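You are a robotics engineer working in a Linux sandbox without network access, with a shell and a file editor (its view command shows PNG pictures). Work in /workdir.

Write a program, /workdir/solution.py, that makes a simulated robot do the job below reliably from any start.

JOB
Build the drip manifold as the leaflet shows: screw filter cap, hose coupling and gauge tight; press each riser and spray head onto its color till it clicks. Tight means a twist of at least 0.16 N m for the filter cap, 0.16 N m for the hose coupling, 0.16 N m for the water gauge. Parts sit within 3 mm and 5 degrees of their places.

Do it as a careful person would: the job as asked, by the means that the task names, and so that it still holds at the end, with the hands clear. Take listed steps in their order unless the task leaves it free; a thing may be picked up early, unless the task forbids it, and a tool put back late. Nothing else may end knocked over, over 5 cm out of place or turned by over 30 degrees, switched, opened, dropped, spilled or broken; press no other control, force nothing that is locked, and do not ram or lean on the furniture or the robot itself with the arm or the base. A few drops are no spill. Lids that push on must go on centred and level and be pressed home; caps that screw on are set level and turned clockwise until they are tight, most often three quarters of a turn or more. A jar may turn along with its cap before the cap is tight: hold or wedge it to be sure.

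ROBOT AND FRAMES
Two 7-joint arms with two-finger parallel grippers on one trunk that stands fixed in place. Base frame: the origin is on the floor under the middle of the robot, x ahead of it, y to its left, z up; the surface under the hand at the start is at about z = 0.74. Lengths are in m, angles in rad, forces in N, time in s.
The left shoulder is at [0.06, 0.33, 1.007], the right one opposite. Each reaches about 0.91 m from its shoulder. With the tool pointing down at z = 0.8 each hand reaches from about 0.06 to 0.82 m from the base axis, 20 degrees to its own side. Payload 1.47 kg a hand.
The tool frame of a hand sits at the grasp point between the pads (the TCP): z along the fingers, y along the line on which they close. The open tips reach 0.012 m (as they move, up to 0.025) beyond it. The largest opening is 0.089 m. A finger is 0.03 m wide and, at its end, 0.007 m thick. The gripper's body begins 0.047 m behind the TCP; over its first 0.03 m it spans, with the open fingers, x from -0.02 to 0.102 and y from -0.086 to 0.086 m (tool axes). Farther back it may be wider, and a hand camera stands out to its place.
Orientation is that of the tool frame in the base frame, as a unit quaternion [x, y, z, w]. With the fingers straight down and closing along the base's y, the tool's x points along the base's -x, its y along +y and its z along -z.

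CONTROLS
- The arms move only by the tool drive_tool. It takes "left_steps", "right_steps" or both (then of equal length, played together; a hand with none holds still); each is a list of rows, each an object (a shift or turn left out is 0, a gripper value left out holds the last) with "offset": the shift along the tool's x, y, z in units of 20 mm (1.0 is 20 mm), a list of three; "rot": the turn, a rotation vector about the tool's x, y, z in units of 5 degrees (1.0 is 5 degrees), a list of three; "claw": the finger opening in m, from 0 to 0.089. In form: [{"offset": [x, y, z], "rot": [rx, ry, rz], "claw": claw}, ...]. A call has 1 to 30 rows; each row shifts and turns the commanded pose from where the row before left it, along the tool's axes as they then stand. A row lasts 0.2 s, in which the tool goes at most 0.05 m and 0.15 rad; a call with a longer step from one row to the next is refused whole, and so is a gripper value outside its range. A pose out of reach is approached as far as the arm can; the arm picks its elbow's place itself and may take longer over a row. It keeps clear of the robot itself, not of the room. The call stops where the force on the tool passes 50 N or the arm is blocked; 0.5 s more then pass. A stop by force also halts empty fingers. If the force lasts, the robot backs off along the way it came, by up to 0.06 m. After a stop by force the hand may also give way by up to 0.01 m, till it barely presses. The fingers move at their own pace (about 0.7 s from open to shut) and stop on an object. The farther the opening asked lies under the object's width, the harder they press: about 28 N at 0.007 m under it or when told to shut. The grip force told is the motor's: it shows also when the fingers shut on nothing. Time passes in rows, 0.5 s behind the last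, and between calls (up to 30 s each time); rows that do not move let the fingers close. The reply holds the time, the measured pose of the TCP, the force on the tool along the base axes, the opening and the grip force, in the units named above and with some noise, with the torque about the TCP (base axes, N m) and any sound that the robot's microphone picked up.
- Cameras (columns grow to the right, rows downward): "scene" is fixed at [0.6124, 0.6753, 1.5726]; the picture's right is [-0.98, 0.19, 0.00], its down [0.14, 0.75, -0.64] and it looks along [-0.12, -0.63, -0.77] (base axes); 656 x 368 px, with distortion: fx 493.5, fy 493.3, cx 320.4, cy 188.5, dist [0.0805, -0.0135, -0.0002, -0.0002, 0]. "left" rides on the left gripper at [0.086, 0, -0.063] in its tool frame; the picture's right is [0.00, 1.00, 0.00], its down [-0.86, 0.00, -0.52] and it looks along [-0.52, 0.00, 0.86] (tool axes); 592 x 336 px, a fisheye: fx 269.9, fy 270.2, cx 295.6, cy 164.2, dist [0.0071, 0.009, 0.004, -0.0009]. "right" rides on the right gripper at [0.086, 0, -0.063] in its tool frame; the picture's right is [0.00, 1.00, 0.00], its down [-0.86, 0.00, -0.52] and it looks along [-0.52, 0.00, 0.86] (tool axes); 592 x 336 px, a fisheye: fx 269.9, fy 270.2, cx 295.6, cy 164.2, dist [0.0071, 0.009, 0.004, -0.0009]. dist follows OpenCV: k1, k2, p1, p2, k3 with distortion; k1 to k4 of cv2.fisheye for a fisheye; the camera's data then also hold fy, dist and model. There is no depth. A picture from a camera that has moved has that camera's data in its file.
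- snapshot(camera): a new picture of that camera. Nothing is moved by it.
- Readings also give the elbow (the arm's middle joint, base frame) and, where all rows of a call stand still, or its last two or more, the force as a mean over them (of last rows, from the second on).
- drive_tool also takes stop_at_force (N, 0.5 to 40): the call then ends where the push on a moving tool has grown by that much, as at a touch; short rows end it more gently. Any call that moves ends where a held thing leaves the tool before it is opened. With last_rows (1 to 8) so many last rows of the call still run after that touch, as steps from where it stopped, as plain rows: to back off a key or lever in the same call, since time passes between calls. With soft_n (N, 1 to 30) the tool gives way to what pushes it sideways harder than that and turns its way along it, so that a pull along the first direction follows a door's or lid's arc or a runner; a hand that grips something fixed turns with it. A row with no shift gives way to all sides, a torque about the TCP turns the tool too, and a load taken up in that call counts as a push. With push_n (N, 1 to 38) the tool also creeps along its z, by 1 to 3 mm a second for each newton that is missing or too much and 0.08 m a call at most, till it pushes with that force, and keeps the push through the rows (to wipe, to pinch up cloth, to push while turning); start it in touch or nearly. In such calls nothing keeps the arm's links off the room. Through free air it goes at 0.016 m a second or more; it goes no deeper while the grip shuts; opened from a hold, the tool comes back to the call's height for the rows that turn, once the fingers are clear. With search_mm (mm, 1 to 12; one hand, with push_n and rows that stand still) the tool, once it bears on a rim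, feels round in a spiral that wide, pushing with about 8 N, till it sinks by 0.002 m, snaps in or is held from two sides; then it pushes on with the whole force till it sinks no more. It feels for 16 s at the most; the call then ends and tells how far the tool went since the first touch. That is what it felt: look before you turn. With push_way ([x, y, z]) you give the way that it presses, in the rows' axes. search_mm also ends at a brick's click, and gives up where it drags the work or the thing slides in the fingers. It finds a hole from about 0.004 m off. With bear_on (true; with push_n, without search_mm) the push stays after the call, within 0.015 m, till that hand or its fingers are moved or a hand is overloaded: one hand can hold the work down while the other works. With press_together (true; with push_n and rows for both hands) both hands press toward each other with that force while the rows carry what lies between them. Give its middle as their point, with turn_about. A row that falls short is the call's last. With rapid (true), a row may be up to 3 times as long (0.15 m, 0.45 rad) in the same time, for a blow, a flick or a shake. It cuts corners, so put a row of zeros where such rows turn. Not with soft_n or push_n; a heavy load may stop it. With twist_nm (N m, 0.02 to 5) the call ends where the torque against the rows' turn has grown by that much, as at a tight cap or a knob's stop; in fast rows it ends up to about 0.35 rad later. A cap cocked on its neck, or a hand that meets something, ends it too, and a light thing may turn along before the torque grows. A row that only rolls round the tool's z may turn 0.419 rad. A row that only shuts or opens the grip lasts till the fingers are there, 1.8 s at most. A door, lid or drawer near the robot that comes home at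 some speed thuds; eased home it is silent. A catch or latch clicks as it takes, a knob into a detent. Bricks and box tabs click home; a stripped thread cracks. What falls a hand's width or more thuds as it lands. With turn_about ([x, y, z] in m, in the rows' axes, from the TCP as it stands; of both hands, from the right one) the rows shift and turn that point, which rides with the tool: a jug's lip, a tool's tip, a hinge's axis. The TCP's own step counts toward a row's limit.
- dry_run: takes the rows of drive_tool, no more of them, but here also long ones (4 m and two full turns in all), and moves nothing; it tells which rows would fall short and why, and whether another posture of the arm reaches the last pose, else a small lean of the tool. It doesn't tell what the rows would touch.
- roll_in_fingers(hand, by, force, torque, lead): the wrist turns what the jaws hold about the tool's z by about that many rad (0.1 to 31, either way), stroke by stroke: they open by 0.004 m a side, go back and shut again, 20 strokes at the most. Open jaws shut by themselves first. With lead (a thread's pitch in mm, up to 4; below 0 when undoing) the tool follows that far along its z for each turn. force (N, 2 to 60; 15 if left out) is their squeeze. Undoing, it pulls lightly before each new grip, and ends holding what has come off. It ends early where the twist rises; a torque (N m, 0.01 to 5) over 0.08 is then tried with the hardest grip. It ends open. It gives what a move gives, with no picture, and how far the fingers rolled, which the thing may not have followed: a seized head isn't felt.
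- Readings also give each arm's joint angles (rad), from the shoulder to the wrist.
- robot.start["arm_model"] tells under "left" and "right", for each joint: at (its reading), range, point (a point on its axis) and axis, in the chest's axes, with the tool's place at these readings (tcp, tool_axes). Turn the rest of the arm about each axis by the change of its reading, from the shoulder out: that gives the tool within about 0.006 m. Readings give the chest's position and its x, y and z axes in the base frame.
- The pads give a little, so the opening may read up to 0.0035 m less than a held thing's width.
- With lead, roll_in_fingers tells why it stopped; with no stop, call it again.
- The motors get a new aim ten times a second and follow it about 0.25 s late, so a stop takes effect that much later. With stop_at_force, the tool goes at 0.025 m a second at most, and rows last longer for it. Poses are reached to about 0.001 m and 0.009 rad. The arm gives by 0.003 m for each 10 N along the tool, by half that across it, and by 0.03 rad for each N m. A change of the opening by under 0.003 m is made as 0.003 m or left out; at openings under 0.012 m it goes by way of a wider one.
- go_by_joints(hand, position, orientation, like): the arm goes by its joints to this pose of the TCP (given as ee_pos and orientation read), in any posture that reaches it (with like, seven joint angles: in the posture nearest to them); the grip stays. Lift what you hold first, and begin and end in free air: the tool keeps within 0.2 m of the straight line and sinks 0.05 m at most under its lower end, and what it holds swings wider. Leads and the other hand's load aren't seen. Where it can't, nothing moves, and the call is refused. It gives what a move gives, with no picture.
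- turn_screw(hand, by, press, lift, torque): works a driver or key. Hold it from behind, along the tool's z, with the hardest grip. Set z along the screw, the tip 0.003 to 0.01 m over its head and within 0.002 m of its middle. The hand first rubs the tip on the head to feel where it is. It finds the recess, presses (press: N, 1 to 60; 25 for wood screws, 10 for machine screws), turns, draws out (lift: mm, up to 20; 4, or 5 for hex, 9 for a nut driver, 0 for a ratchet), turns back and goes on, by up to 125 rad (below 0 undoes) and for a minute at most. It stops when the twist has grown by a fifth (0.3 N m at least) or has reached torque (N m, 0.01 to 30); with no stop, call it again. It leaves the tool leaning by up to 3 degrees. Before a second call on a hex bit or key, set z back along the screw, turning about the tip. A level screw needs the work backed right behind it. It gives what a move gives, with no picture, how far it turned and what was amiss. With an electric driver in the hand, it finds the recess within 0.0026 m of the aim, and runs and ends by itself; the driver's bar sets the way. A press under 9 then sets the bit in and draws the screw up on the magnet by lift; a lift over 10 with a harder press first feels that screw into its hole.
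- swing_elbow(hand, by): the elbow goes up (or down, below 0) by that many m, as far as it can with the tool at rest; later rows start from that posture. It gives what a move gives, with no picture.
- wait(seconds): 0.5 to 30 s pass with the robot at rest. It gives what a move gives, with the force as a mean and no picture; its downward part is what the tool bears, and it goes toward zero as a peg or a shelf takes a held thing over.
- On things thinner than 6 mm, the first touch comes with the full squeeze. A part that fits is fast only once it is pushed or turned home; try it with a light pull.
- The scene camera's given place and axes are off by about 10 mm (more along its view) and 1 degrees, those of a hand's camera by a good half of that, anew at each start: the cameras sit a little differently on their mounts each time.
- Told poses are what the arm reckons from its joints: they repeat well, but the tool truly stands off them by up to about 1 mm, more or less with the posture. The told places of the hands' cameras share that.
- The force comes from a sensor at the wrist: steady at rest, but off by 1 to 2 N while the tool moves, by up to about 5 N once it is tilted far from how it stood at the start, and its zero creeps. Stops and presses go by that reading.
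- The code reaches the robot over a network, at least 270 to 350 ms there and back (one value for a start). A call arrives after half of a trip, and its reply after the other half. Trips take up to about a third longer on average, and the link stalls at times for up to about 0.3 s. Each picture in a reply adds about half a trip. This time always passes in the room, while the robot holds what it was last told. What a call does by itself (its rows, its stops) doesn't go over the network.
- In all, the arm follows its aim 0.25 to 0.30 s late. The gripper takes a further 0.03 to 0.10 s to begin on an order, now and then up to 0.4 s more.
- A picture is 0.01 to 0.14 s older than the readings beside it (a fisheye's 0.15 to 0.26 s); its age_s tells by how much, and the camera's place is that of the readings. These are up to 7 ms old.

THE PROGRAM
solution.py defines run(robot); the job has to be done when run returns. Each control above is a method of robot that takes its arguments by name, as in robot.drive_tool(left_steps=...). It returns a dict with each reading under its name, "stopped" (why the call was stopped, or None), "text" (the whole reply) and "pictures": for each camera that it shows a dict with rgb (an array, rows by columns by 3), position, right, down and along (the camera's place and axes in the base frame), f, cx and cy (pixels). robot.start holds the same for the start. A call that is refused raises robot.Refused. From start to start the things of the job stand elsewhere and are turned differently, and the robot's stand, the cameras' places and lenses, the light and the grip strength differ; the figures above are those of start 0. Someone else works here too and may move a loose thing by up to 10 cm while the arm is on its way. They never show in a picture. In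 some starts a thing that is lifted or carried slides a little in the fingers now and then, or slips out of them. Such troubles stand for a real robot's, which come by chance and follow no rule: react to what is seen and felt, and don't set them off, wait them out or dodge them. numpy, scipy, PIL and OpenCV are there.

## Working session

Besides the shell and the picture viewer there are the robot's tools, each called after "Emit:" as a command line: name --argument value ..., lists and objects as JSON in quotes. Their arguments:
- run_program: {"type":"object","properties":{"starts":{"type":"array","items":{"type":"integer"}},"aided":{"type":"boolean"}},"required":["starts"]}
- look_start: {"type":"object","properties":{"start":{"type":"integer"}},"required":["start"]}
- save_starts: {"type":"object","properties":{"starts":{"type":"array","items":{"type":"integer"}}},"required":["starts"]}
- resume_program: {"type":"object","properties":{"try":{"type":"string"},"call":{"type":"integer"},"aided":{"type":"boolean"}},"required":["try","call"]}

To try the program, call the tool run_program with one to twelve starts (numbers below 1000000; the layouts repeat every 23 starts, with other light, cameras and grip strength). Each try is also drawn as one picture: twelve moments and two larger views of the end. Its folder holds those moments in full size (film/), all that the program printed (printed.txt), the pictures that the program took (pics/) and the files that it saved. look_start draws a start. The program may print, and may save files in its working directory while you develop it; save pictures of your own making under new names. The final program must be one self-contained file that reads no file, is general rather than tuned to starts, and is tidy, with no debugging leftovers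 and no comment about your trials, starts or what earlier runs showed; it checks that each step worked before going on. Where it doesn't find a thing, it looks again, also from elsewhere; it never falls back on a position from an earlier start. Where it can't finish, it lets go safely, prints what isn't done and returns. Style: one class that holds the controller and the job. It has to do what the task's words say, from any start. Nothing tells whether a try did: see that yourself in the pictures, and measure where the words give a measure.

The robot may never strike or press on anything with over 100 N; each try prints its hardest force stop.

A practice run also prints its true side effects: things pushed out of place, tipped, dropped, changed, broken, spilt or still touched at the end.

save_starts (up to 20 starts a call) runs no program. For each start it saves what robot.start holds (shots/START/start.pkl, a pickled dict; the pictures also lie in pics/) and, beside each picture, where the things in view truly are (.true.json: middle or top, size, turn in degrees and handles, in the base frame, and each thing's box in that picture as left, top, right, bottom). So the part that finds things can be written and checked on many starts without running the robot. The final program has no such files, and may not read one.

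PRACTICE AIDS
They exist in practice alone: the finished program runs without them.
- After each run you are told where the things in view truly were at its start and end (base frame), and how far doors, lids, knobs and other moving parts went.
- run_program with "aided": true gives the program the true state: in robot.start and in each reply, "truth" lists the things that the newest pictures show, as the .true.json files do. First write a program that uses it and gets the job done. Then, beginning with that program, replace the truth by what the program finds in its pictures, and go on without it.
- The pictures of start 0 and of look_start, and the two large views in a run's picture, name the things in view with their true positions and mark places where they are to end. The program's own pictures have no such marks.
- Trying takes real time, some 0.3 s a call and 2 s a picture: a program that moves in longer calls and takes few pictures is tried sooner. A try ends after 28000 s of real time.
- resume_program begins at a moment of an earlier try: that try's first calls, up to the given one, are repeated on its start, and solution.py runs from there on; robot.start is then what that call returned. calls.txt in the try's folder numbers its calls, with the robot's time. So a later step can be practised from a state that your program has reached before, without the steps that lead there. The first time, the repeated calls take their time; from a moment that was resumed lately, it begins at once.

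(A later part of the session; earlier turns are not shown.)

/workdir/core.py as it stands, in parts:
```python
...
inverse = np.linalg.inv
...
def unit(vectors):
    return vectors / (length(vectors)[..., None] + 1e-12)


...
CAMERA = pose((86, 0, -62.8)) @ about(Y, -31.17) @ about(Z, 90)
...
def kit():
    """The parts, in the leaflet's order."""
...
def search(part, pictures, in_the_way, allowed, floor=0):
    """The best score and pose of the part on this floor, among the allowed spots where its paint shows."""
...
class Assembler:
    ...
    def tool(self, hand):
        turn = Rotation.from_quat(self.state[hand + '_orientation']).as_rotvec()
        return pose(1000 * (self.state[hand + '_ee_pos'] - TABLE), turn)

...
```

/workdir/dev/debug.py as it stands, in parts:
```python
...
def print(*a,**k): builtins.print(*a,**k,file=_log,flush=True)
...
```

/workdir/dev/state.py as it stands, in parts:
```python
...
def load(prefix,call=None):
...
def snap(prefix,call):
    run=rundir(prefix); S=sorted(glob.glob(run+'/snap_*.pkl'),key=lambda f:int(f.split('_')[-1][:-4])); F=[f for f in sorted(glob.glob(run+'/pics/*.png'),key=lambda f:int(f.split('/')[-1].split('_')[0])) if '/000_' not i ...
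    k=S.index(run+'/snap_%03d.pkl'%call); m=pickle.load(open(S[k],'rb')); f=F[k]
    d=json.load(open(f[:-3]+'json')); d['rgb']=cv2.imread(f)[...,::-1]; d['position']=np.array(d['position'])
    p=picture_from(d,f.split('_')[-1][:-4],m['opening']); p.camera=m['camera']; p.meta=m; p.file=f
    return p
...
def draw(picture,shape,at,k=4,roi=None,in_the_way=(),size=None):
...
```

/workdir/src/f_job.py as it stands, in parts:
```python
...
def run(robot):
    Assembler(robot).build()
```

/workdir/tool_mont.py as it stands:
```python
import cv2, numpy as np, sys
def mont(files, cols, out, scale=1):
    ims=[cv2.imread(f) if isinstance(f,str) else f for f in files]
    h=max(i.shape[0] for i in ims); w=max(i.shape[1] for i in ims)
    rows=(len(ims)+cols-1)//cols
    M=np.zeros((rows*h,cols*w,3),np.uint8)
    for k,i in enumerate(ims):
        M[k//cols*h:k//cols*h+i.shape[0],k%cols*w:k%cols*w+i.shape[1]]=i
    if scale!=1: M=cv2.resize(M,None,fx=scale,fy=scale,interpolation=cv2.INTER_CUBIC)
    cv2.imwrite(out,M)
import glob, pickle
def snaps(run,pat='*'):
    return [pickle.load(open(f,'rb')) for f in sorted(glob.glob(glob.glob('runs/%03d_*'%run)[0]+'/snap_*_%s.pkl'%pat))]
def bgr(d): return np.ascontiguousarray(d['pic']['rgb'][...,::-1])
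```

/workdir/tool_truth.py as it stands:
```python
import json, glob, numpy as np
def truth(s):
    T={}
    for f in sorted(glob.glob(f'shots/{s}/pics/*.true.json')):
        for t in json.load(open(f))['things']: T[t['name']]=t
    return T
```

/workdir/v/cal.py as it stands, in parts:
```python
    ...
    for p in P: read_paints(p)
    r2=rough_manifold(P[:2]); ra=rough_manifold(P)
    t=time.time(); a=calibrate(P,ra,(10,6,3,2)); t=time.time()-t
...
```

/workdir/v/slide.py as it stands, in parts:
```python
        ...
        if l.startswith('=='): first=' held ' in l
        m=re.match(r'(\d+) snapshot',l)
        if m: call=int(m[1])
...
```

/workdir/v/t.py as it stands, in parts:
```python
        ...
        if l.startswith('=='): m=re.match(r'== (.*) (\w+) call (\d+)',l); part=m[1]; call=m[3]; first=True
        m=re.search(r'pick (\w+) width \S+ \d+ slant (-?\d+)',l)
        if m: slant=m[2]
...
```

```bash
cd /workdir && W=210 ./lg 030_start32 522 662 | grep -v "^ *refit\|dry_run" | cut -c1-170 | head -150
```

```text
522 l 5 t 960.2 [695.1 -78.8 212.9] F [0.7 0.7 -0.5] w 0.0
== green spray head loose call 522 t 960.2 cpu 29
 pick right width 20.8 7 slant 180 direct False clutter True z [0.62 0.17 -0.77] [0.34 1.09 -0.46 1.09 1.05 0.46 -0.84]
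524 l 22 t 966.4 [291.9 480.1 329.3] F [0.5 0.7 -0.4] w 0.0 q [-0.66 -0.7 0.06 2.34 0.04 1.49 -2.19] 
526 r 19 t 971.6 [872.6 -268.7 94.4] F [-0.1 -0.5 0.5] w 0.0 q [0.15 1.03 -0.13 1.14 0.64 0.33 -0.67] 
527 r 1 t 973.0 [872.3 -268.6 94.1] F [-0.3 -0.3 0.2] w 28.1
528 TRUE man [704. -4.] -93.0 TRUE part [875. -268. 8.] 105.0 90
 confirm 0.76 [876.78 -265.54 8.3] moved [-1.16 1.08 0.] axis [-0.27 0.96 0.] 1.0
529 r 5 {'saf': 5} t 976.2 [871.1 -267.7 54.9] F [-0.1 -0.2 0.7] w 28.1
530 TRUE man [704. -4.] -93.0 TRUE part [875. -268. 8.] 105.0 90
 confirm 0.84 [877.17 -265.64 8.3] moved [0.39 -0.1 0.] axis [-0.27 0.96 0.] 1.0
531 r 4 {'saf': 5} t 978.8 [870.8 -267. 30.5] F [-0.5 -1. 2.] w 28.1
532 r 1 t 980.1 [870.9 -267.9 30.7] F [0.1 -2. 3.1] w 21.2
533 TRUE man [704. -4.] -93.0 TRUE part [875. -268. 9.] -26.0 90
534 r 3 t 982.0 [870.4 -267.4 59.7] F [-0.2 -0.5 0.6] w 21.2
== green spray head held call 534 t 982.0 cpu 30
 place [580. -8. 8.3] [-0.5 0.87 0.] z [0.15 0.08 -0.99]
536 r 30 t 990.5 [612.6 -11.4 268.3] F [0.1 -0.4 0.3] w 21.2 q [0.79 0.41 -0.34 1.46 0.16 1.08 -0.08] 
537 r 8 t 992.9 [585.4 -4.8 91.5] F [0.4 -0.4 0.3] w 21.2
538 r 3 t 994.4 [584. -5.2 42.2] F [0.3 -0.4 0.5] w 21.2
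539 r 8 {'saf': 3} t 996.5 [586.7 -5. 30.7] F [0.2 -0.4 0.3] w 21.2 q -0.131 ["stopped in row 7 (right hand): the force on the tool changed by as much as was asked; the c
540 r 1 t 997.8 [585.8 -4.4 30.6] F [0.3 -0.5 0.2] w 27.6
541 r 5 t 999.6 [585.9 -4.7 90.8] F [0.3 -0.5 0.3] w 27.6
== green spray head loose call 541 t 999.6 cpu 31
 pick left width 16.6 11 slant -85 direct True clutter True z [0.04 -0.08 -1.] [0.88 0.64 -0.39 1.61 0.35 0.88 -0.69]
543 r 20 t 1005.0 [288.1 -478.2 328.8] F [0.5 -0.5 0.2] w 27.6 q [0.2 -0.85 -0.48 2.33 -0.35 1.59 -1.72] 
545 l 20 t 1010.4 [580.2 -10.6 92.7] F [0.6 0.6 -0.5] w 0.0 q [0.21 0.65 0.44 1.62 -0.29 0.87 -0.3] 
546 l 1 t 1011.9 [580.2 -10.3 92.7] F [0.5 0.4 -0.5] w 28.1
547 TRUE man [704. -4.] -93.0 TRUE part [580. -10. 8.] 30.0 90
 confirm 0.74 [579.82 -10.99 8.3] moved [-0.18 -2.99 -0.] axis [-0.5 0.87 0.] 1.0
548 l 5 {'saf': 5} t 1015.2 [580.4 -12.3 52.4] F [0.7 0.5 -0.4] w 28.1
549 TRUE man [704. -4.] -93.0 TRUE part [580. -10. 8.] 30.0 90
 confirm 0.75 [580.13 -11.44 8.3] moved [0.31 -0.46 -0.] axis [-0.49 0.87 0.] 1.0
550 l 4 {'saf': 5} t 1017.8 [580.6 -13.5 28.5] F [0.9 0.7 -0.3] w 28.1
551 l 1 t 1019.0 [580.5 -13.6 28.8] F [0.6 0.8 0.] w 16.4
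552 TRUE man [704. -4.] -93.0 TRUE part [579. -11. 8.] 29.0 90
553 l 3 t 1020.9 [581.3 -13.4 58.8] F [0.8 0.6 -0.5] w 16.4
== green spray head held call 553 t 1020.9 cpu 32
555 l 27 t 1027.7 [678.2 -117.8 178.9] F [0.8 1. -0.4] w 16.4 q [0.76 0.78 0.06 1.55 -2.16 0.97 -0.67] 
556 TRUE man [704. -4.] -93.0 TRUE part [699. -119. 183.] -166.0 0
 hold [0.6 0.36 0.35 0.34] [0. 0.56 0.] -0.0 true-old [-2.32 -0.31 0.78] tilt 0 0
557 l 4 {'saf': 4} t 1030.0 [680.5 -116.1 159.5] F [0.7 0.6 -0.3] w 16.4
558 TRUE man [704. -4.] -93.0 TRUE part [701. -118. 163.] -166.0 0
 hold [0.57 0.29 0.42 0.32] [0. 0.38 0.] -0.0 true-old [-1.58 -1.25 0.7] tilt 0 0
559 l 2 {'saf': 4} t 1031.9 [679.3 -117.3 158.2] F [0.8 0.7 -0.2] w 16.4
560 l 6 {'push_n': 4.8} t 1033.9 [679.1 -117.4 151.3] F [-0.9 1.4 4.5] w 16.4
 foot [0.33 -0.44 -2.21] tilt 0.7
561 l 6 {'push_n': 9.8} t 1036.0 [677.6 -116.6 149.5] F [-0.2 1.2 8.1] w 16.4
 foot [-0.48 -1.95 -3.93] tilt 0.9
562 l 1 t 1037.7 [677.5 -116.6 149.4] F [0.7 0.8 -0.3] w 27.6 q -0.613 ['heard: thud']
563 l 4 t 1039.3 [677. -115.3 185.5] F [0.7 0.8 -0.2] w 27.6
== green spray head set call 563 t 1039.3 cpu 32
565 l 30 t 1046.9 [352.9 521. 332.6] F [0.9 0.7 -0.3] w 27.6 q [0.15 -0.5 -0.37 2.2 -0.54 1.51 -1.72] 
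566 l 7 t 1049.1 [287.5 476.9 331.2] F [0.7 0.4 -0.5] w 27.6
568 r 18 t 1054.2 [699.4 -117.5 225.8] F [0.3 -0.7 0.3] w 27.6 q [0.4 0.83 -0.16 0.84 0.12 1.48 -1.81] 
569 r 1 t 1055.4 [699.3 -117.6 225.5] F [0.1 -0.5 0.3] w 39.6
570 TRUE man [704. -4.] -93.0 TRUE part [750. -193. 8.] 103.0 90
Setback: the green spray head is not on its port.
== green spray head lost call 570 t 1055.4 cpu 33
572 r 22 t 1061.7 [695.1 -114.1 230.1] F [-0.1 -0.2 0.] w 39.6 q [0.8 0.73 -0.7 1.18 0.34 1.24 0.7] 
573 TRUE man [704. -4.] -93.0 TRUE part [750. -193. 8.] 103.0 90
 search green spray head 0.65 (array([752.24, -190.75, 8.3]), array([0.97, 0.25, 0.]))
== green spray head loose call 573 t 1061.7 cpu 33
Setback: there is no room to grasp the green spray head.
== green spray head lost call 573 t 1061.7 cpu 33
575 r 19 t 1067.9 [740.7 -198.3 230.1] F [0.1 -0.2 0.1] w 39.6 q [0.24 0.85 -0.22 0.81 0.34 1.44 -1.26] 
576 TRUE man [704. -4.] -93.0 TRUE part [750. -193. 8.] 103.0 90
 search green spray head 0.61 (array([751.45, -191.49, 8.3]), array([0.97, 0.23, 0.]))
== green spray head loose call 576 t 1067.9 cpu 34
Setback: there is no room to grasp the green spray head.
== green spray head lost call 576 t 1067.9 cpu 34
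578 r 16 t 1073.5 [737.2 -191.3 231.] F [0.4 -0.3 0.3] w 39.6 q [0.61 0.82 -0.7 1.02 0.4 1.29 0.57] 
579 TRUE man [704. -4.] -93.0 TRUE part [750. -193. 8.] 103.0 90
 search green spray head 0.65 (array([751.67, -190.71, 8.3]), array([0.97, 0.24, 0.]))
== green spray head loose call 579 t 1073.5 cpu 35
Setback: there is no room to grasp the green spray head.
== green spray head lost call 579 t 1073.5 cpu 35
581 r 18 t 1079.4 [740.1 -198.7 230.] F [0.2 -0.7 0.2] w 39.6 q [0.25 0.84 -0.24 0.84 0.35 1.43 -1.26] 
582 TRUE man [704. -4.] -93.0 TRUE part [750. -193. 8.] 103.0 90
 search green spray head 0.63 (array([751.54, -191.25, 8.3]), array([0.97, 0.24, 0.]))
== green spray head loose call 582 t 1079.4 cpu 35
Setback: there is no room to grasp the green spray head.
== green spray head lost call 582 t 1079.4 cpu 36
584 r 14 t 1084.5 [736.5 -192. 231.1] F [0.3 -0.2 0.3] w 39.6 q [0.59 0.76 -0.63 1.11 0.37 1.22 0.3] 
585 TRUE man [704. -4.] -93.0 TRUE part [750. -193. 8.] 103.0 90
 search green spray head 0.66 (array([751.35, -190.94, 8.3]), array([0.98, 0.2 , 0.]))
== green spray head loose call 585 t 1084.5 cpu 36
 pick right width 20.8 7 slant 180 direct False clutter True z [-0.03 0.17 -0.98] [0.11 1.06 0.03 0.8 0.15 1.29 1.45]
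586 r 1 t 1086.8 [736.5 -192. 230.8] F [0.4 -0.3 0.2] w 27.6
588 r 13 t 1090.6 [753.7 -204.7 92.9] F [0.2 -0.6 0.] w 27.6 q [0.34 1.12 -0.54 0.78 0.67 1.38 1.28] 
589 TRUE man [704. -4.] -93.0 TRUE part [750. -193. 8.] 103.0 90
 confirm 0.74 [750.85 -190.22 8.3] moved [-0.5 0.72 0.] axis [0.97 0.22 0.] 1.0
590 r 6 {'saf': 5} t 1093.9 [753.6 -203.3 53.3] F [0.3 -0.4 0.4] w 27.6
591 TRUE man [704. -4.] -93.0 TRUE part [750. -193. 8.] 103.0 90
 confirm 0.73 [750.7 -189.86 8.3] moved [-0.15 0.36 0.] axis [0.98 0.22 0.] 1.0
592 r 4 {'saf': 5} t 1096.5 [752.9 -202.9 28.7] F [0.4 -0.3 0.5] w 27.6
593 r 1 t 1097.7 [752.9 -203.3 29.] F [-0.1 -1. 0.7] w 21.6
594 TRUE man [704. -4.] -93.0 TRUE part [750. -193. 8.] 103.0 90
595 r 3 t 1099.6 [753.2 -203.2 58.2] F [0.2 -0.6 0.1] w 21.6
== green spray head held call 595 t 1099.6 cpu 37
 place [580. -8. 8.3] [0.87 0.5 0.] z [-0.08 0.15 -0.98]
597 r 26 t 1107.4 [586.1 -19.7 90.] F [0.3 -0.7 0.3] w 21.6 q [0.93 0.71 -0.58 1.55 0.63 1.07 1.17] 
598 r 3 t 1108.9 [587. -19.9 40.9] F [0.5 -0.6 0.2] w 21.6
599 r 8 {'saf': 3} t 1110.9 [587.3 -20.1 28.8] F [0.4 -0.6 0.] w 21.6 q 1.108 ["stopped in row 6 (right hand): the force on the tool changed by as much as was asked; the 
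600 r 1 t 1112.2 [586.9 -20. 28.7] F [0.3 -0.8 0.2] w 27.6
601 r 4 t 1113.8 [586.9 -20.1 89.2] F [0.3 -0.6 0.2] w 27.6
== green spray head loose call 601 t 1113.8 cpu 38
 pick left width 16.6 11 slant -90 direct True clutter True z [0. 0. -1.] [0.58 0.64 0. 1.54 -0. 0.96 -2.04]
603 r 25 t 1120.2 [289.5 -478.5 328.1] F [0.4 -0.6 0.] w 27.6 q [0.38 -0.92 -0.57 2.32 -0.45 1.65 -1.6] 
605 l 21 t 1125.9 [576.9 -10.1 92.2] F [0.4 0.5 -0.3] w 27.6 q [0.62 0.64 -0.04 1.54 0.04 0.97 -2.06] 
606 TRUE man [704. -4.] -93.0 TRUE part [581. -9. 8.] 116.0 94
 confirm 0.77 [580.52 -8.79 8.3] moved [0.52 -0.79 -0.] axis [0.87 0.49 0.] 1.0
607 l 6 {'saf': 5} t 1129.1 [576.9 -11. 51.6] F [0.7 0.6 -0.4] w 27.6
608 TRUE man [704. -4.] -93.0 TRUE part [581. -9. 8.] 116.0 94
 confirm 0.71 [580.43 -8.69 8.3] moved [-0.1 0.1 -0.] axis [0.87 0.49 0.] 1.0
609 l 4 {'saf': 5} t 1131.7 [575.9 -10.4 26.6] F [0.6 0.7 -0.3] w 27.6
610 l 1 t 1133.0 [575.9 -10.5 26.8] F [0.5 0.6 -0.3] w 16.8
611 TRUE man [704. -4.] -93.0 TRUE part [581. -8. 8.] 116.0 93
612 l 3 t 1134.8 [576.2 -10.7 56.9] F [0.4 0.6 -0.5] w 16.8
== green spray head held call 612 t 1134.8 cpu 39
614 l 23 t 1140.8 [681. -120.2 177.4] F [0.4 0.9 -0.2] w 16.8 q [1.26 1.06 -0.62 1.31 -1.48 0.9 -0.77] 
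615 TRUE man [704. -4.] -93.0 TRUE part [699. -117. 182.] 143.0 10
 hold [0.5 0.24 0.32 0.34] [0. 0.98 0.] -0.0 true-old [-1.23 -0.3 -0.41] tilt 0 10
616 l 4 {'saf': 4} t 1143.1 [682.8 -122. 157.7] F [0.2 0.9 -0.3] w 16.8
617 TRUE man [704. -4.] -93.0 TRUE part [700. -119. 163.] 143.0 10
 hold [0.49 0.26 0.33 0.35] [0. -0.04 0.] -0.0 true-old [-1.66 -1.29 -0.34] tilt 0 10
618 l 2 {'saf': 4} t 1145.0 [682.5 -120.8 157.1] F [0.5 0.9 -0.3] w 16.8
619 l 6 {'push_n': 4.7} t 1147.0 [682.6 -121. 149.] F [0.5 0.9 4.2] w 16.8
 foot [-0.4 0.59 -2.71] tilt 0.6
620 l 1 t 1148.7 [682.5 -120.9 148.9] F [0.4 1. -0.4] w 27.6
621 l 4 t 1150.3 [682.4 -121. 189.8] F [0.5 1. -0.4] w 27.6
== green spray head set call 621 t 1150.3 cpu 39
623 l 30 t 1157.9 [417.8 516. 315.6] F [0.4 0.7 -0.6] w 27.6 q [0.55 -0.37 -0.71 2.07 -0.55 1.45 -1.66] 
624 l 10 t 1160.8 [291.6 479.7 329.6] F [0.4 0.9 -0.6] w 27.6 q [0.38 -0.91 -0.57 2.31 -0.45 1.65 -1.6] 
626 r 19 t 1166.1 [697.7 -115.4 226.3] F [0.4 -0.3 0.] w 27.6 q [0.48 0.83 -0.33 0.86 0.24 1.48 -1.87] 
627 r 1 t 1167.3 [697.6 -115.6 226.2] F [0.3 -0.5 0.1] w 39.6
628 TRUE man [704. -4.] -93.0 TRUE part [706. -116. 152.] 136.0 46
Setback: the green spray head is not on its port.
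== green spray head lost call 628 t 1167.3 cpu 40
630 r 8 t 1170.7 [698.8 -122. 231.] F [0.1 -0.7 0.3] w 39.6
631 TRUE man [704. -4.] -93.0 TRUE part [706. -116. 152.] 136.0 46
 search green spray head 0.00 None
 search green spray head 0.59 (array([669.66, -121.08, 28.4]), array([0., 0., 1.]))
== green spray head loose call 631 t 1170.7 cpu 40
 pick left width 16.6 7 slant 75 direct False clutter True z [0.97 -0.01 -0.26] [0.71 0.85 0.15 1.55 -2.05 0.94 2.4]
633 r 20 t 1178.4 [289.6 -477.4 329.9] F [0.1 -0.4 -0.2] w 39.6 q [0.13 -0.82 -0.45 2.33 -0.32 1.58 -1.75] 
634 l 1 t 1179.7 [291.2 479.7 329.8] F [0.6 0.8 -0.7] w 23.6
636 l 30 t 1187.0 [701.6 12.3 239.7] F [0.7 1. -0.6] w 23.6 q [0.52 0.59 0.23 1.67 -1.87 1.11 1.79] 
637 l 9 t 1189.8 [654.4 -121.7 110.8] F [0.4 0.8 -0.5] w 23.6 q [0.61 0.86 0.29 1.56 -2.11 1. 2.37] 
638 TRUE man [704. -4.] -93.0 TRUE part [706. -116. 152.] 136.0 46
```

```bash
cd /workdir && cat > v/heads.py <<'EOF'
import glob,re,sys
import numpy as np
rows=[]
for f in sorted(glob.glob('runs/02[579]_*/log.txt')+glob.glob('runs/03*/log.txt')):
    S=re.split(r'\n(?===)',open(f).read())
    for i,s in enumerate(S):
        m=re.match(r'== (\w+) spray head held call (\d+)',s)
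        if not m or 'foot' not in s: continue
        pk=S[i-1]; sl=re.search(r'slant (-?\d+)',pk); rest=re.findall(r'TRUE part \[.*?\] \S+ (\d+)',pk)
        H=[l for l in s.split('\n') if 'true-old' in l]; tl=[int(l.split()[-1]) for l in H]
        to=[np.array(re.findall(r'true-old \[(.*?)\]',l)[0].split(),float) for l in H]
        F=[np.array(x.split(),float) for x in re.findall(r'foot \[(.*?)\]',s)]
        nx=S[i+1] if i+1<len(S) else ''; after=re.findall(r'TRUE part \[.*?\] \S+ (\d+)',nx)
        sb=re.findall(r'Setback: (.*)',s+nx)
        rows.append((f.split('/')[1],m[2],m[1],sl and sl[1],rest[-2:],tl[:3],len(F),F[-1].round(1).tolist(),after[:1],sb and sb[0][-22:],[round(float(re.findall(r'hold \[(\S+)',l)[0]),2) for l in H][:2]))
import collections
print(len(rows),collections.Counter(min(r[5][0],9) for r in rows if r[5]))
print('rest',collections.Counter(r[4][-1] for r in rows if r[4]))
print('after',collections.Counter(r[8][0] for r in rows if r[8]))
print('pushes',collections.Counter(r[6] for r in rows),'depth',np.percentile([r[7][2] for r in rows],[5,25,50,75,95]))
for r in rows:
    if r[9] or (r[5] and max(r[5])>4) or (r[8] and int(r[8][0])>4): print(*r)
EOF
./py v/heads.py; cat > v/p.py <<'EOF'
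exec(open('dev/state.py').read())
P={p.name:p for p in kit()}
ims=[]
for c in (552,556,558,611,615,617):
    p=snap('030_start32',c); m=p.meta; 
    if m['held']: at=p.tool@m['held'][1]
    else: at=m['parts']['green spray head'][1]
    ims.append(draw(p,[P['green spray head'].piece],at,roi=((0,0,10),45),size=430))
cv2.imwrite('v/m.png',np.vstack([np.hstack(ims[:3]),np.hstack(ims[3:])]))
EOF
./py v/p.py
```

```text
126 Counter({0: 74, 1: 41, 2: 5, 4: 2, 7: 1, 9: 1, 5: 1, 3: 1})
rest Counter({'90': 122, '94': 3, '93': 1})
after Counter({'1': 68, '2': 21, '0': 16, '3': 6, '4': 4, '5': 2, '90': 2, '10': 1, '7': 1, '6': 1, '46': 1})
pushes Counter({2: 55, 1: 35, 3: 32, 14: 2, 11: 1, 6: 1}) depth [-4.    -3.5   -2.85  -2.5   -2.125]
025_start10 389 red 100 ['90', '90'] [0, 0] 3 [0.3, 0.4, -3.3] ['1']  head has not clicked. [0.75, 0.7]
025_start9 526 green -85 ['90', '90'] [0, 0, 1] 11 [0.3, 3.5, 0.3] [] ll 563 t 1064.2 cpu 28 [0.66, 0.58]
025_start9 578 green -90 ['94', '94'] [4, 4] 2 [0.2, 1.0, -2.4] ['10'] [] [0.6, 0.55]
027_start16 543 green -80 ['90', '90'] [1, 1] 1 [-0.7, -0.0, -2.5] ['5'] [] [0.66, 0.63]
027_start50 545 blue -80 ['90', '90'] [0, 0, 0] 14 [0.2, 3.4, -1.0] [] ll 586 t 1084.8 cpu 36 [0.64, 0.55]
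029_start35 518 green 90 ['90', '90'] [0, 1] 2 [-0.8, 1.3, -2.5] ['7'] [] [0.81, 0.72]
029_start47 570 green -80 ['90', '90'] [1, 1] 2 [-0.1, -0.9, -2.7] ['5'] [] [0.61, 0.62]
029_start71 543 blue -90 ['90', '90'] [7, 7] 2 [-0.2, 0.0, -2.4] ['6'] [] [0.43, 0.41]
030_start32 553 green -85 ['90', '90'] [0, 0] 2 [-0.5, -2.0, -3.9] ['90'] ad is not on its port. [0.6, 0.57]
030_start32 612 green -90 ['94', '93'] [10, 10] 1 [-0.4, 0.6, -2.7] ['46'] ad is not on its port. [0.5, 0.49]
030_start33 400 red 100 ['90', '90'] [5, 5] 3 [-0.8, 2.0, -2.2] ['4'] [] [0.8, 0.75]
030_start33 477 green -90 ['90', '90'] [0, 0, 0] 14 [1.6, 2.0, 1.4] [] all 518 t 916.4 cpu 30 [0.62, 0.58]
030_start37 438 yellow -85 ['90', '90'] [0, 0] 2 [0.2, 2.1, -2.2] ['90'] ad is not on its port. [0.64, 0.59]
```

View /workdir/v/m.png

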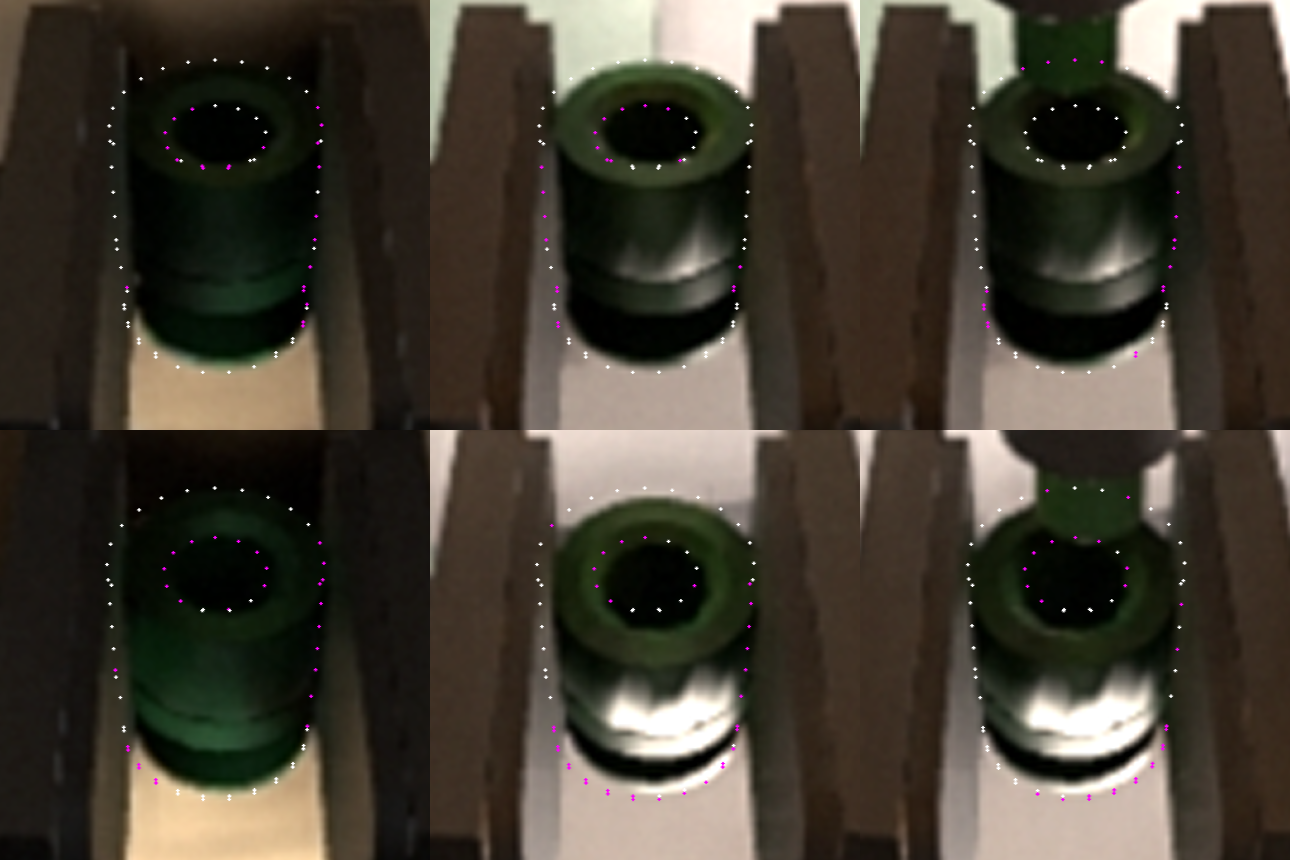

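```bash
cd /workdir && cat > v/heads2.py <<'EOF'
exec(open('dev/state.py').read())
import re,collections
R=collections.defaultdict(list)
for f in sorted(glob.glob('runs/02[579]_*/log.txt')+glob.glob('runs/03*/log.txt')):
    S=re.split(r'\n(?===)',open(f).read()); run=f[:-8]
    for i,s in enumerate(S):
        m=re.match(r'== (\w+) spray head held call (\d+)',s)
        if not m or 'foot' not in s: continue
        sl=int(re.search(r'slant (-?\d+)',S[i-1])[1]); hand=re.search(r'pick (\w+)',S[i-1])[1]
        pre=s[:s.index('push_n')]; c=int(re.findall(r'(\d+) snapshot',pre)[-1]); M=pickle.load(open(run+'/snap_%03d.pkl'%c,'rb'))
        tool=M['camera']@inverse(CAMERA); fw=unit(tool[:3,2]*(1,1,0)); sd=np.cross(Z,fw)
        F=[M['manifold'][:3,:3]@np.array(x.split(),float) for x in re.findall(r'foot \[(.*?)\]',s)]
        to=[np.array(x.split(),float) for x in re.findall(r'true-old \[(.*?)\]',pre)]
        rf=[float(x) for x in re.findall(r'refit (\S+)',pre)]
        R[np.sign(sl)].append([F[0]@fw,F[0]@sd,F[0][2],F[min(len(F),3)-1]@fw,F[min(len(F),3)-1]@sd,F[min(len(F),3)-1][2],*to[-1],rf[-1]])
        if len(F)>3 or np.hypot(*F[-1][:2])>1.8: print(run[5:],m[2],m[1],hand,sl,'fw',fw[:2],np.array(R[np.sign(sl)][-1]).round(1))
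for k,v in R.items(): v=np.array(v); print(k,len(v),'\n med',np.median(v,0),'\n sd ',v.std(0))
EOF
./py v/heads2.py; W=200 ./lg 030_start33 477 500 | cut -c1-150; W=200 ./lg 030_start37 438 456 | cut -c1-150
```

```text
025_start11 554 yellow right -80 fw [ 0.72 -0.7 ] [ 1.7 -1.1 -1.1  2.  -1.1 -3.5  1.1 -1.  -0.1  0.4]
025_start9 472 yellow left -90 fw [0.98 0.22] [ 1.9 -0.3 -2.1  1.8 -0.2 -3.9 -1.1 -0.6 -0.1  0.4]
025_start9 526 green left -85 fw [ 1.   -0.04] [ 1.8  0.   1.4  3.1  0.3  0.9  1.9 -0.8 -2.7  0.6]
025_start9 617 blue right 85 fw [0.03 1.  ] [ 1.9  0.1 -2.3  2.1 -0.1 -3.   0.6  0.5 -1.1  0.5]
027_start15 539 blue left 85 fw [0.76 0.65] [ 1.7 -0.8 -2.8  1.7 -0.8 -2.8  1.5  0.2  0.9  0.6]
027_start18 526 blue right -90 fw [0.5  0.86] [-0.1 -0.5 -1.6 -1.9 -0.4 -3.9 -2.2 -0.6 -0.5  0.5]
027_start50 447 yellow left -85 fw [0.95 0.3 ] [ 2.9 -0.4  0.1  3.1 -0.6 -2.2 -0.3  0.2 -0.5  0.5]
027_start50 545 blue left -80 fw [1.   0.04] [ 0.2 -0.7  1.8  3.5 -0.2  0.2  0.3  0.   0.2  0.7]
027_start50 604 blue right 85 fw [0.24 0.97] [ 1.4 -1.2 -2.5  1.4 -1.2 -2.5  2.4 -0.2  2.6  0.6]
029_start19 484 yellow left -85 fw [ 1.   -0.02] [ 2.2  0.3 -2.2  2.2  0.3 -2.2 -0.2 -1.4 -2.7  0.3]
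029_start69 550 red left -85 fw [ 0.5  -0.87] [ 2.7 -0.  -1.6  2.4 -0.2 -3.6  0.4 -1.  -0.4  0.4]
029_start72 487 yellow left -90 fw [0.96 0.27] [ 1.6  1.2 -2.3  1.6  1.2 -2.3 -1.   0.4  1.   0.4]
029_start72 545 green left -85 fw [1.   0.02] [ 1.6  1.3 -2.4  1.6  1.3 -2.4 -1.5  0.1  0.7  0.5]
029_start74 418 red right 85 fw [ 0.96 -0.29] [ 2.2 -1.2 -3.9  2.2 -1.2 -3.9  1.1  0.6  1.1  0.6]
029_start74 492 green right -80 fw [ 1.   -0.03] [ 1.7 -0.8 -1.7  2.1 -0.8 -2.7 -0.  -1.   1.4  0.5]
030_start32 482 yellow left -90 fw [0.98 0.22] [ 0.3 -0.7 -1.4  2.2 -0.4 -0.3 -1.5 -1.2  0.3  0.4]
030_start32 553 green left -85 fw [ 1.   -0.05] [-0.4 -0.3 -2.2 -2.   0.5 -3.9 -1.6 -1.2  0.7  0.6]
030_start33 400 red right 100 fw [ 0.97 -0.24] [ 1.9  1.2 -0.8  1.8  1.3 -2.1 -0.1 -0.6 -0.8  0.7]
030_start33 477 green left -90 fw [0.95 0.3 ] [ 2.5 -0.  -0.2  2.1 -0.1 -0.1  0.3  0.   1.9  0.4]
030_start33 534 green left 90 fw [0.96 0.28] [ 2.4  0.3 -2.4  2.4  0.3 -2.4  1.1 -0.5  1.8  0.6]
030_start33 570 blue left 85 fw [0.85 0.53] [ 2.2 -0.  -2.1  2.2 -0.  -2.1  1.3 -0.1  1.5  0.6]
030_start37 438 yellow left -85 fw [ 1.   -0.01] [ 2.  -0.3 -1.7  2.1 -0.2 -2.2 -1.1 -0.9  1.3  0.4]
030_start37 484 yellow left -90 fw [0.97 0.25] [ 2.  -0.4 -1.8  2.  -0.3 -2.4 -1.5 -1.   1.   0.3]
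030_start37 543 green left -85 fw [ 1.   -0.01] [ 1.9 -0.3 -2.2  1.9 -0.3 -2.2 -2.2 -1.   1.3  0.4]
030_start38 412 red right 85 fw [ 0.94 -0.35] [ 1.9 -1.1 -3.   1.9 -1.1 -3.   0.3  0.7  1.1  0.6]
030_start38 446 yellow left 70 fw [ 0.99 -0.11] [ 1.8 -0.4 -2.1  1.9 -0.4 -3.2 -0.1  2.  -2.6  0.5]
030_start82 388 red right 85 fw [ 0.87 -0.49] [ 2.   0.5 -2.2  1.8  0.4 -3.   0.5 -0.5  0.4  0.8]
1 48 
 med [ 0.69  0.07 -2.15  0.78 -0.07 -2.98  0.64 -0.23  0.29  0.62] 
 sd  [0.76 0.64 0.87 0.75 0.63 0.54 0.83 0.86 1.08 0.1 ]
-1 78 
 med [ 0.69 -0.01 -1.77  0.72 -0.04 -2.77 -0.66 -0.3   0.17  0.49] 
 sd  [0.92 0.52 0.83 1.08 0.51 0.95 0.87 0.8  0.95 0.1 ]
477 l 3 t 851.5 [487. 301.6 56.7] F [0.5 -0.1 -1.3] w 16.8
== green spray head held call 477 t 851.5 cpu 28
479 l 30 t 858.9 [609.4 -42.5 201.8] F [0.7 -0.2 -1.2] w 16.8 q [0.77 0.65 0.2 1.79 -1.91 1.44 -0.7] 
480 l 2 t 860.1 [608.8 -42.4 179.] F [0.6 0.4 -1.1] w 16.8
481 TRUE man [622. 77.] -88.0 TRUE part [627. -36. 183.] -163.0 0
 hold [0.62 0.56 0.27 0.23 0.61 0.61] [-1.67 -0.3 -0.05] -0.3 SLID true-old [-1.04 0.43 1.61] tilt 0 0
 refit 0.41 [0.73 -2.21 -0.02 0.02] at [618.69 74.89] -88.01
482 l 4 {'saf': 4} t 862.7 [605.5 -43.9 156.2] F [0.5 0. -1.1] w 16.8
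483 TRUE man [622. 77.] -88.0 TRUE part [624. -38. 161.] -163.0 0
 hold [0.58 0.51 0.4 0.24] [0. -0.08 0.] 0.0 true-old [0.31 0.01 1.94] tilt 0 0
 refit 0.44 [-0.1 0.13 -0.05 -0.44] at [618.82 75.] -88.45
484 l 2 {'saf': 4} t 864.5 [605.4 -43.7 155.1] F [0.5 0.1 -1.1] w 16.8
485 l 6 {'push_n': 3.9} t 866.5 [606.7 -43.5 150.2] F [0.6 1.5 3.3] w 16.8
 foot [-0.65 2.4 -0.21] tilt 0.4
486 l 6 {'push_n': 8.9} t 868.6 [606.8 -43.8 149.3] F [-0.7 1.6 8.9] w 16.8
 foot [-0.36 2.52 -0.96] tilt 0.8
487 l 3 t 870.0 [605.8 -43.7 162.8] F [0.6 -0.3 -1.5] w 16.8
488 TRUE man [622. 77.] -88.0 TRUE part [624. -37. 167.] -162.0 0
 hold [0.61 0.36 0.28 0.23] [0. -0.11 0.] 0.0 true-old [0.36 0.98 1.58] tilt 0 0
 refit 0.40 [-0.02 0.17 -0.04 0.25] at [618.99 75.02] -88.20
489 l 2 {'saf': 4} t 872.0 [607.3 -44. 155.9] F [0.4 -0.1 -1.3] w 16.8
490 l 6 {'push_n': 3.7} t 874.0 [607. -43.6 150.2] F [-1.8 1.3 3.8] w 16.8
 foot [-0.45 2.06 -0.13] tilt 0.5
491 l 6 {'push_n': 8.7} t 876.0 [606.8 -43.7 149.2] F [-1. 0.7 8.6] w 16.8
 foot [-0.39 1.88 -0.99] tilt 1.0
492 l 3 t 877.5 [605.9 -42.8 163.1] F [0.5 -0.2 -1.3] w 16.8
493 TRUE man [622. 77.] -88.0 TRUE part [624. -37. 168.] -163.0 1
 hold [0.58 0.45 0.24 0.24] [0. 0.12 0.] 0.0 true-old [0.06 0.52 1.56] tilt 0 1
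 refit 0.45 [0.16 -0.32 -0.04 0.02] at [618.68 74.84] -88.18
494 l 3 {'saf': 4} t 879.5 [603.7 -44.3 155.1] F [0.4 -0.2 -1.2] w 16.8
495 l 6 {'push_n': 3.8} t 881.5 [605.7 -43.8 149.7] F [2. 1.1 2.5] w 16.8
 foot [-0.43 1.03 -0.63] tilt 0.6
496 l 6 {'push_n': 8.8} t 883.6 [605.8 -43.8 149.2] F [0.2 1.1 9.2] w 16.8
 foot [-0.52 1.13 -1.01] tilt 1.0
497 l 3 t 885.0 [604.1 -44.1 162.9] F [0.3 -0.3 -1.3] w 16.8
498 TRUE man [621. 77.] -88.0 TRUE part [622. -38. 168.] -162.0 2
 hold [0.63 0.45 0.23 0.16] [0. -0.01 0.] 0.0 true-old [-0.27 0.54 1.34] tilt 0 2
 refit 0.44 [-0.05 -0.36 -0.04 -0.11] at [618.31 74.88] -88.29
499 l 2 {'saf': 4} t 887.0 [605.7 -43.2 155.4] F [0.6 -0.5 -1.4] w 16.8
500 l 6 {'push_n': 3.6} t 889.0 [606. -43.6 150.] F [0.1 -0.8 3.7] w 16.8
 foot [-0.67 1.88 -0.29] tilt 0.4
438 l 3 t 802.0 [490.9 -87.4 58.6] F [-0.1 -0.2 -0.3] w 16.6
== yellow spray head held call 438 t 802.0 cpu 29
440 l 22 t 807.7 [612.1 -112.5 162.8] F [-0.7 -0.2 -0.2] w 16.6 q [1.73 1.17 -1.18 1.72 -1.46 0.36 -0.45] 
441 TRUE man [632. -34.] -90.0 TRUE part [633. -113. 166.] -180.0 0
 hold [0.64 0.57 0.35 0.29] [0. -0.04 0.] -0.0 true-old [-1.24 -1.23 1.85] tilt 0 0
 refit 0.39 [-2.14 -2.9 -0.04 0.07] at [628.4 -32.22] -89.85
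442 l 4 {'saf': 4} t 811.0 [609.3 -109.5 144.8] F [-0.8 -0.3 -0.2] w 16.6
443 TRUE man [632. -34.] -90.0 TRUE part [630. -110. 148.] -180.0 0
 hold [0.59 0.57 0.32 0.36] [0. -0.01 0.] -0.0 true-old [-1.08 -0.88 1.26] tilt 0 0
 refit 0.36 [-0.02 0.28 -0.05 0.07] at [628.67 -32.19] -89.77
444 l 2 {'saf': 4} t 812.8 [609.4 -109.6 142.2] F [-0.8 -0.2 0.] w 16.6
445 l 6 {'push_n': 5.0} t 814.9 [611.3 -109.6 136.1] F [-1.7 0.6 5.4] w 16.6
 foot [0.35 2.01 -1.75] tilt 0.8
446 l 6 {'push_n': 10.0} t 817.0 [611.3 -109.5 135.4] F [-1.2 0.6 10.1] w 16.6
 foot [0.25 2.11 -2.17] tilt 1.4
447 l 1 t 818.6 [611.3 -109.4 135.3] F [-0.7 -0.2 -0.3] w 28.1
448 l 4 t 820.3 [610.1 -109.3 172.] F [-0.8 -0.3 -0.4] w 28.1 q -0.435 ['heard: thud']
== yellow spray head set call 448 t 820.3 cpu 29
450 l 30 t 828.5 [374.5 506.5 293.5] F [-0.7 0.1 -0.3] w 28.1 q [0.79 -0.74 -0.87 2.2 -0.69 1.57 -1.42] 
451 l 6 t 830.6 [291.4 478.9 330.5] F [-0.3 -0.1 -0.3] w 28.1
453 r 17 t 835.4 [628. -108.4 212.] F [0.5 -0.5 0.1] w 0.0 q [0.29 0.5 0.11 1.42 -0.06 1.23 -0.65] 
454 r 1 t 836.9 [627.9 -108.5 211.9] F [0.8 -0.4 0.1] w 40.0
455 TRUE man [631. -34.] -90.0 TRUE part [551. 5. 8.] 17.0 90
 refit 0.64 [2.14 2.75 -0. -0.15] at [631.44 -34.32] -89.92
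Setback: the yellow spray head is not on its port.
== yellow spray head lost call 455 t 836.9 cpu 30
```

```bash
cd /workdir && cat > v/clk.py <<'EOF'
import glob,re
import numpy as np
RIM=dict(red=116,yellow=131,green=146,blue=161)
for f in sorted(glob.glob('runs/029_*/log.txt')+glob.glob('runs/03*/log.txt')):
    S=re.split(r'\n(?===)',open(f).read()); out=[]; ro=[]; zs=[]
    for i,s in enumerate(S):
        m=re.match(r'== (\w+) (spray head|riser) set call (\d+)',s)
        if not m or 'snap' not in s.replace('snapshot',''): continue
        L=[l for l in s.split('\n') if re.match(r'\d+ [lr] ',l)]; k=[j for j,l in enumerate(L) if 'heard' in l and 'snap' in l][0]
        F=[float(re.search(r'F \[(.*?)\]',l)[1].split()[2]) for l in L[:k+1]]
        (out if m[2]!='riser' else ro).append(round(max(F[:-1])))
        z=re.search(r'TRUE part \[(.*?)\]',s)
        if z and m[2]!='riser': zs.append(round(RIM[m[1]]+10.4-float(z[1].split()[2]),1))
    print(f.split('/')[1],'heads',out,'risers',ro,'rest depth',zs)
EOF
./py v/clk.py; W=150 ./lg 030_start82 388 420 | cut -c1-130
```

```text
029_start17 heads [] risers [12, 13] rest depth []
029_start19 heads [12, 17, 19, 20] risers [22, 19, 26, 11] rest depth [3.4, 2.4, 4.4, 2.4]
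029_start20 heads [22, 14, 12, 23] risers [19, 26, 13, 16] rest depth [4.4, 2.4, 3.4, 3.4]
029_start35 heads [12, 15, 21, 16] risers [22, 17, 22, 13] rest depth [2.4, 2.4, 0.4, 2.4]
029_start47 heads [21, 16, 20, 20] risers [21, 20, 14] rest depth [2.4, 2.4, 0.4, 2.4]
029_start53 heads [19, 26, 17, 22] risers [17, 26, 24, 18] rest depth [4.4, 3.4, 3.4, 1.4]
029_start69 heads [18, 16, 11, 12] risers [8, 21, 12, 19] rest depth [4.4, 2.4, 2.4, 2.4]
029_start71 heads [12, 17, 13, 25] risers [26, 15, 24, 14] rest depth [2.4, 3.4, 3.4, 2.4]
029_start72 heads [20, 15, 11, 20] risers [23, 13, 25, 18] rest depth [2.4, 2.4, 2.4, 4.4]
029_start74 heads [14, 19, 23, 11] risers [6, 24, 23] rest depth [2.4, 4.4, 3.4, 2.4]
030_start27 heads [] risers [] rest depth []
030_start29 heads [16, 13, 16, 19] risers [23, 13, 13, 21] rest depth [4.4, 2.4, 4.4, 4.4]
030_start31 heads [18, 18, 22, 25] risers [21, 19, 17, 16] rest depth [2.4, 2.4, 2.4, 3.4]
030_start32 heads [16, 23] risers [11, 23, 9, 19] rest depth [4.4, 2.4]
030_start33 heads [27, 17, 22, 20] risers [24, 25, 19, 13] rest depth [2.4, 4.4, 1.4, 1.4]
030_start34 heads [20, 21, 23, 14] risers [12, 11, 12, 19] rest depth [2.4, 4.4, 2.4, 3.4]
030_start37 heads [21, 24, 18, 23] risers [19, 16, 10, 17] rest depth [2.4, 0.4, 2.4, 2.4]
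030_start38 heads [13, 26, 22, 14] risers [14, 18, 13, 14] rest depth [2.4, 2.4, 3.4, 2.4]
030_start39 heads [16, 18, 12, 25] risers [20, 0, 21, 16] rest depth [0.4, 0.4, 4.4, 3.4]
030_start41 heads [25, 24, 16, 18] risers [16, 15, 21, 14] rest depth [2.4, 3.4, 0.4, 2.4]
030_start82 heads [19, 11, 21, 13] risers [23, 20, 17, 15] rest depth [0.4, 4.4, 3.4, 3.4]
388 r 3 t 696.1 [438. 39.8 58.2] F [0.4 0. -0.7] w 16.7
== red spray head held call 388 t 696.1 cpu 24
390 r 23 t 702.0 [587.4 -28.3 149.2] F [-0.1 1.9 -1.1] w 16.7 q [1.48 0.8 -0.7 1.87 -1.31 1.04 2.49] 
391 TRUE man [605. 2.] -90.0 TRUE part [604. -38. 152.] 151.0 0
 hold [0.82 0.41 0.6 0.52] [0. 0.77 0.] -0.0 true-old [0.75 0.25 0.22] tilt 0 0
 refit 0.78 [-1.29 -1.5 -0. 0.08] at [602.61 3.67] -89.43
392 r 4 {'saf': 4} t 704.4 [586.7 -26.3 129.5] F [0.2 1.6 -1.2] w 16.7
393 TRUE man [605. 2.] -90.0 TRUE part [603. -36. 132.] 151.0 0
 hold [0.76 0.68 0.6 0.54] [0. -0. 0.] -0.0 true-old [0.46 -0.48 0.38] tilt 0 0
 refit 0.76 [0.33 0.15 -0.01 -0.13] at [602.76 3.34] -89.56
394 r 2 {'saf': 4} t 706.2 [587.2 -26.7 128.] F [0. 1.6 -1.1] w 16.7
395 r 6 {'push_n': 3.9} t 708.3 [587.7 -27. 121.8] F [-1.1 0.7 4.] w 16.7
 foot [0.54 1.96 -2.16] tilt 0.4
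396 r 6 {'push_n': 8.9} t 710.3 [587.5 -27. 120.9] F [-1.5 1.4 8.8] w 16.7
 foot [0.6 1.76 -2.98] tilt 0.6
397 r 1 t 712.0 [587.5 -26.9 120.9] F [-0.1 1.7 -1.2] w 28.1
398 r 4 t 713.6 [587. -27.3 160.4] F [0. 1.7 -1.2] w 28.1
== red spray head set call 398 t 713.6 cpu 25
400 r 16 t 718.1 [602.9 -36.8 197.4] F [0.3 -0.1 -0.5] w 28.1 q [0.7 0.54 -0.28 1.41 0.15 1.21 1.19] 
401 r 1 t 719.3 [602.9 -36.8 197.4] F [0.3 0. -0.4] w 40.0
402 TRUE man [605. 2.] -90.0 TRUE part [604. -38. 126.] 151.0 3
 refit 0.66 [0.91 1.26 0. -0.11] at [604.03 2.44] -89.67
403 r 1 t 721.4 [602.9 -36.8 197.4] F [0.3 0. -0.4] w 0.0
404 r 5 {'saf': 4} t 723.9 [604.3 -35.9 162.1] F [0.8 0. 0.4] w 0.0
405 r 2 t 725.1 [605.2 -36.5 160.9] F [1.1 -0.2 2.6] w 0.0
406 r 2 t 726.4 [605.3 -36.3 160.] F [1.9 -0.6 5.1] w 0.0
407 r 2 t 727.6 [605.5 -36.1 159.6] F [2.2 -1.4 7.9] w 0.0
408 r 2 t 728.9 [605.4 -36.1 159.] F [2.8 -1.6 11.2] w 0.0
409 r 2 t 730.1 [604.8 -36.2 157.8] F [3.3 -1.6 13.4] w 0.0
410 r 2 t 731.4 [605.2 -35.6 157.6] F [2.7 -2. 15.8] w 0.0
411 r 2 t 732.6 [604.8 -35.9 157.] F [3.3 -2.2 19.4] w 0.0
412 r 2 t 733.8 [604.8 -36.5 153.2] F [4.8 -1.5 18.1] w 0.0 q 1.194 ['heard: snap']
413 r 4 t 735.5 [599.4 -35.7 196.] F [0.4 -0.1 -0.4] w 0.0
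== yellow spray head loose call 413 t 735.5 cpu 25
 pick left width 16.6 11 slant -90 direct True clutter True z [0. 0. -1.] [0.91 0.79 0. 1.28 -0. 1.07 -1.96]
415 r 20 t 740.8 [291.5 -479.8 329.1] F [0.5 -0.2 -0.5] w 0.0 q [0.27 -0.86 -0.53 2.32 -0.39 1.6 -1.69] 
417 l 26 t 747.4 [465.1 -191.2 95.8] F [0.7 0.9 -0.5] w 0.0 q [0.76 0.8 0.22 1.27 -0.17 1.08 -1.88] 
418 l 1 t 748.9 [465.1 -191. 95.8] F [0.5 0.6 -0.5] w 28.1
419 TRUE man [605. 2.] -90.0 TRUE part [470. -189. 8.] 15.0 90
 confirm 0.81 [469.74 -188.36 8.3] moved [0.51 0.2 -0.] axis [0.96 0.27 0.] 1.0
420 l 6 {'saf': 5} t 752.3 [466.6 -189.9 51.1] F [0.6 0.3 -0.3] w 28.1
```

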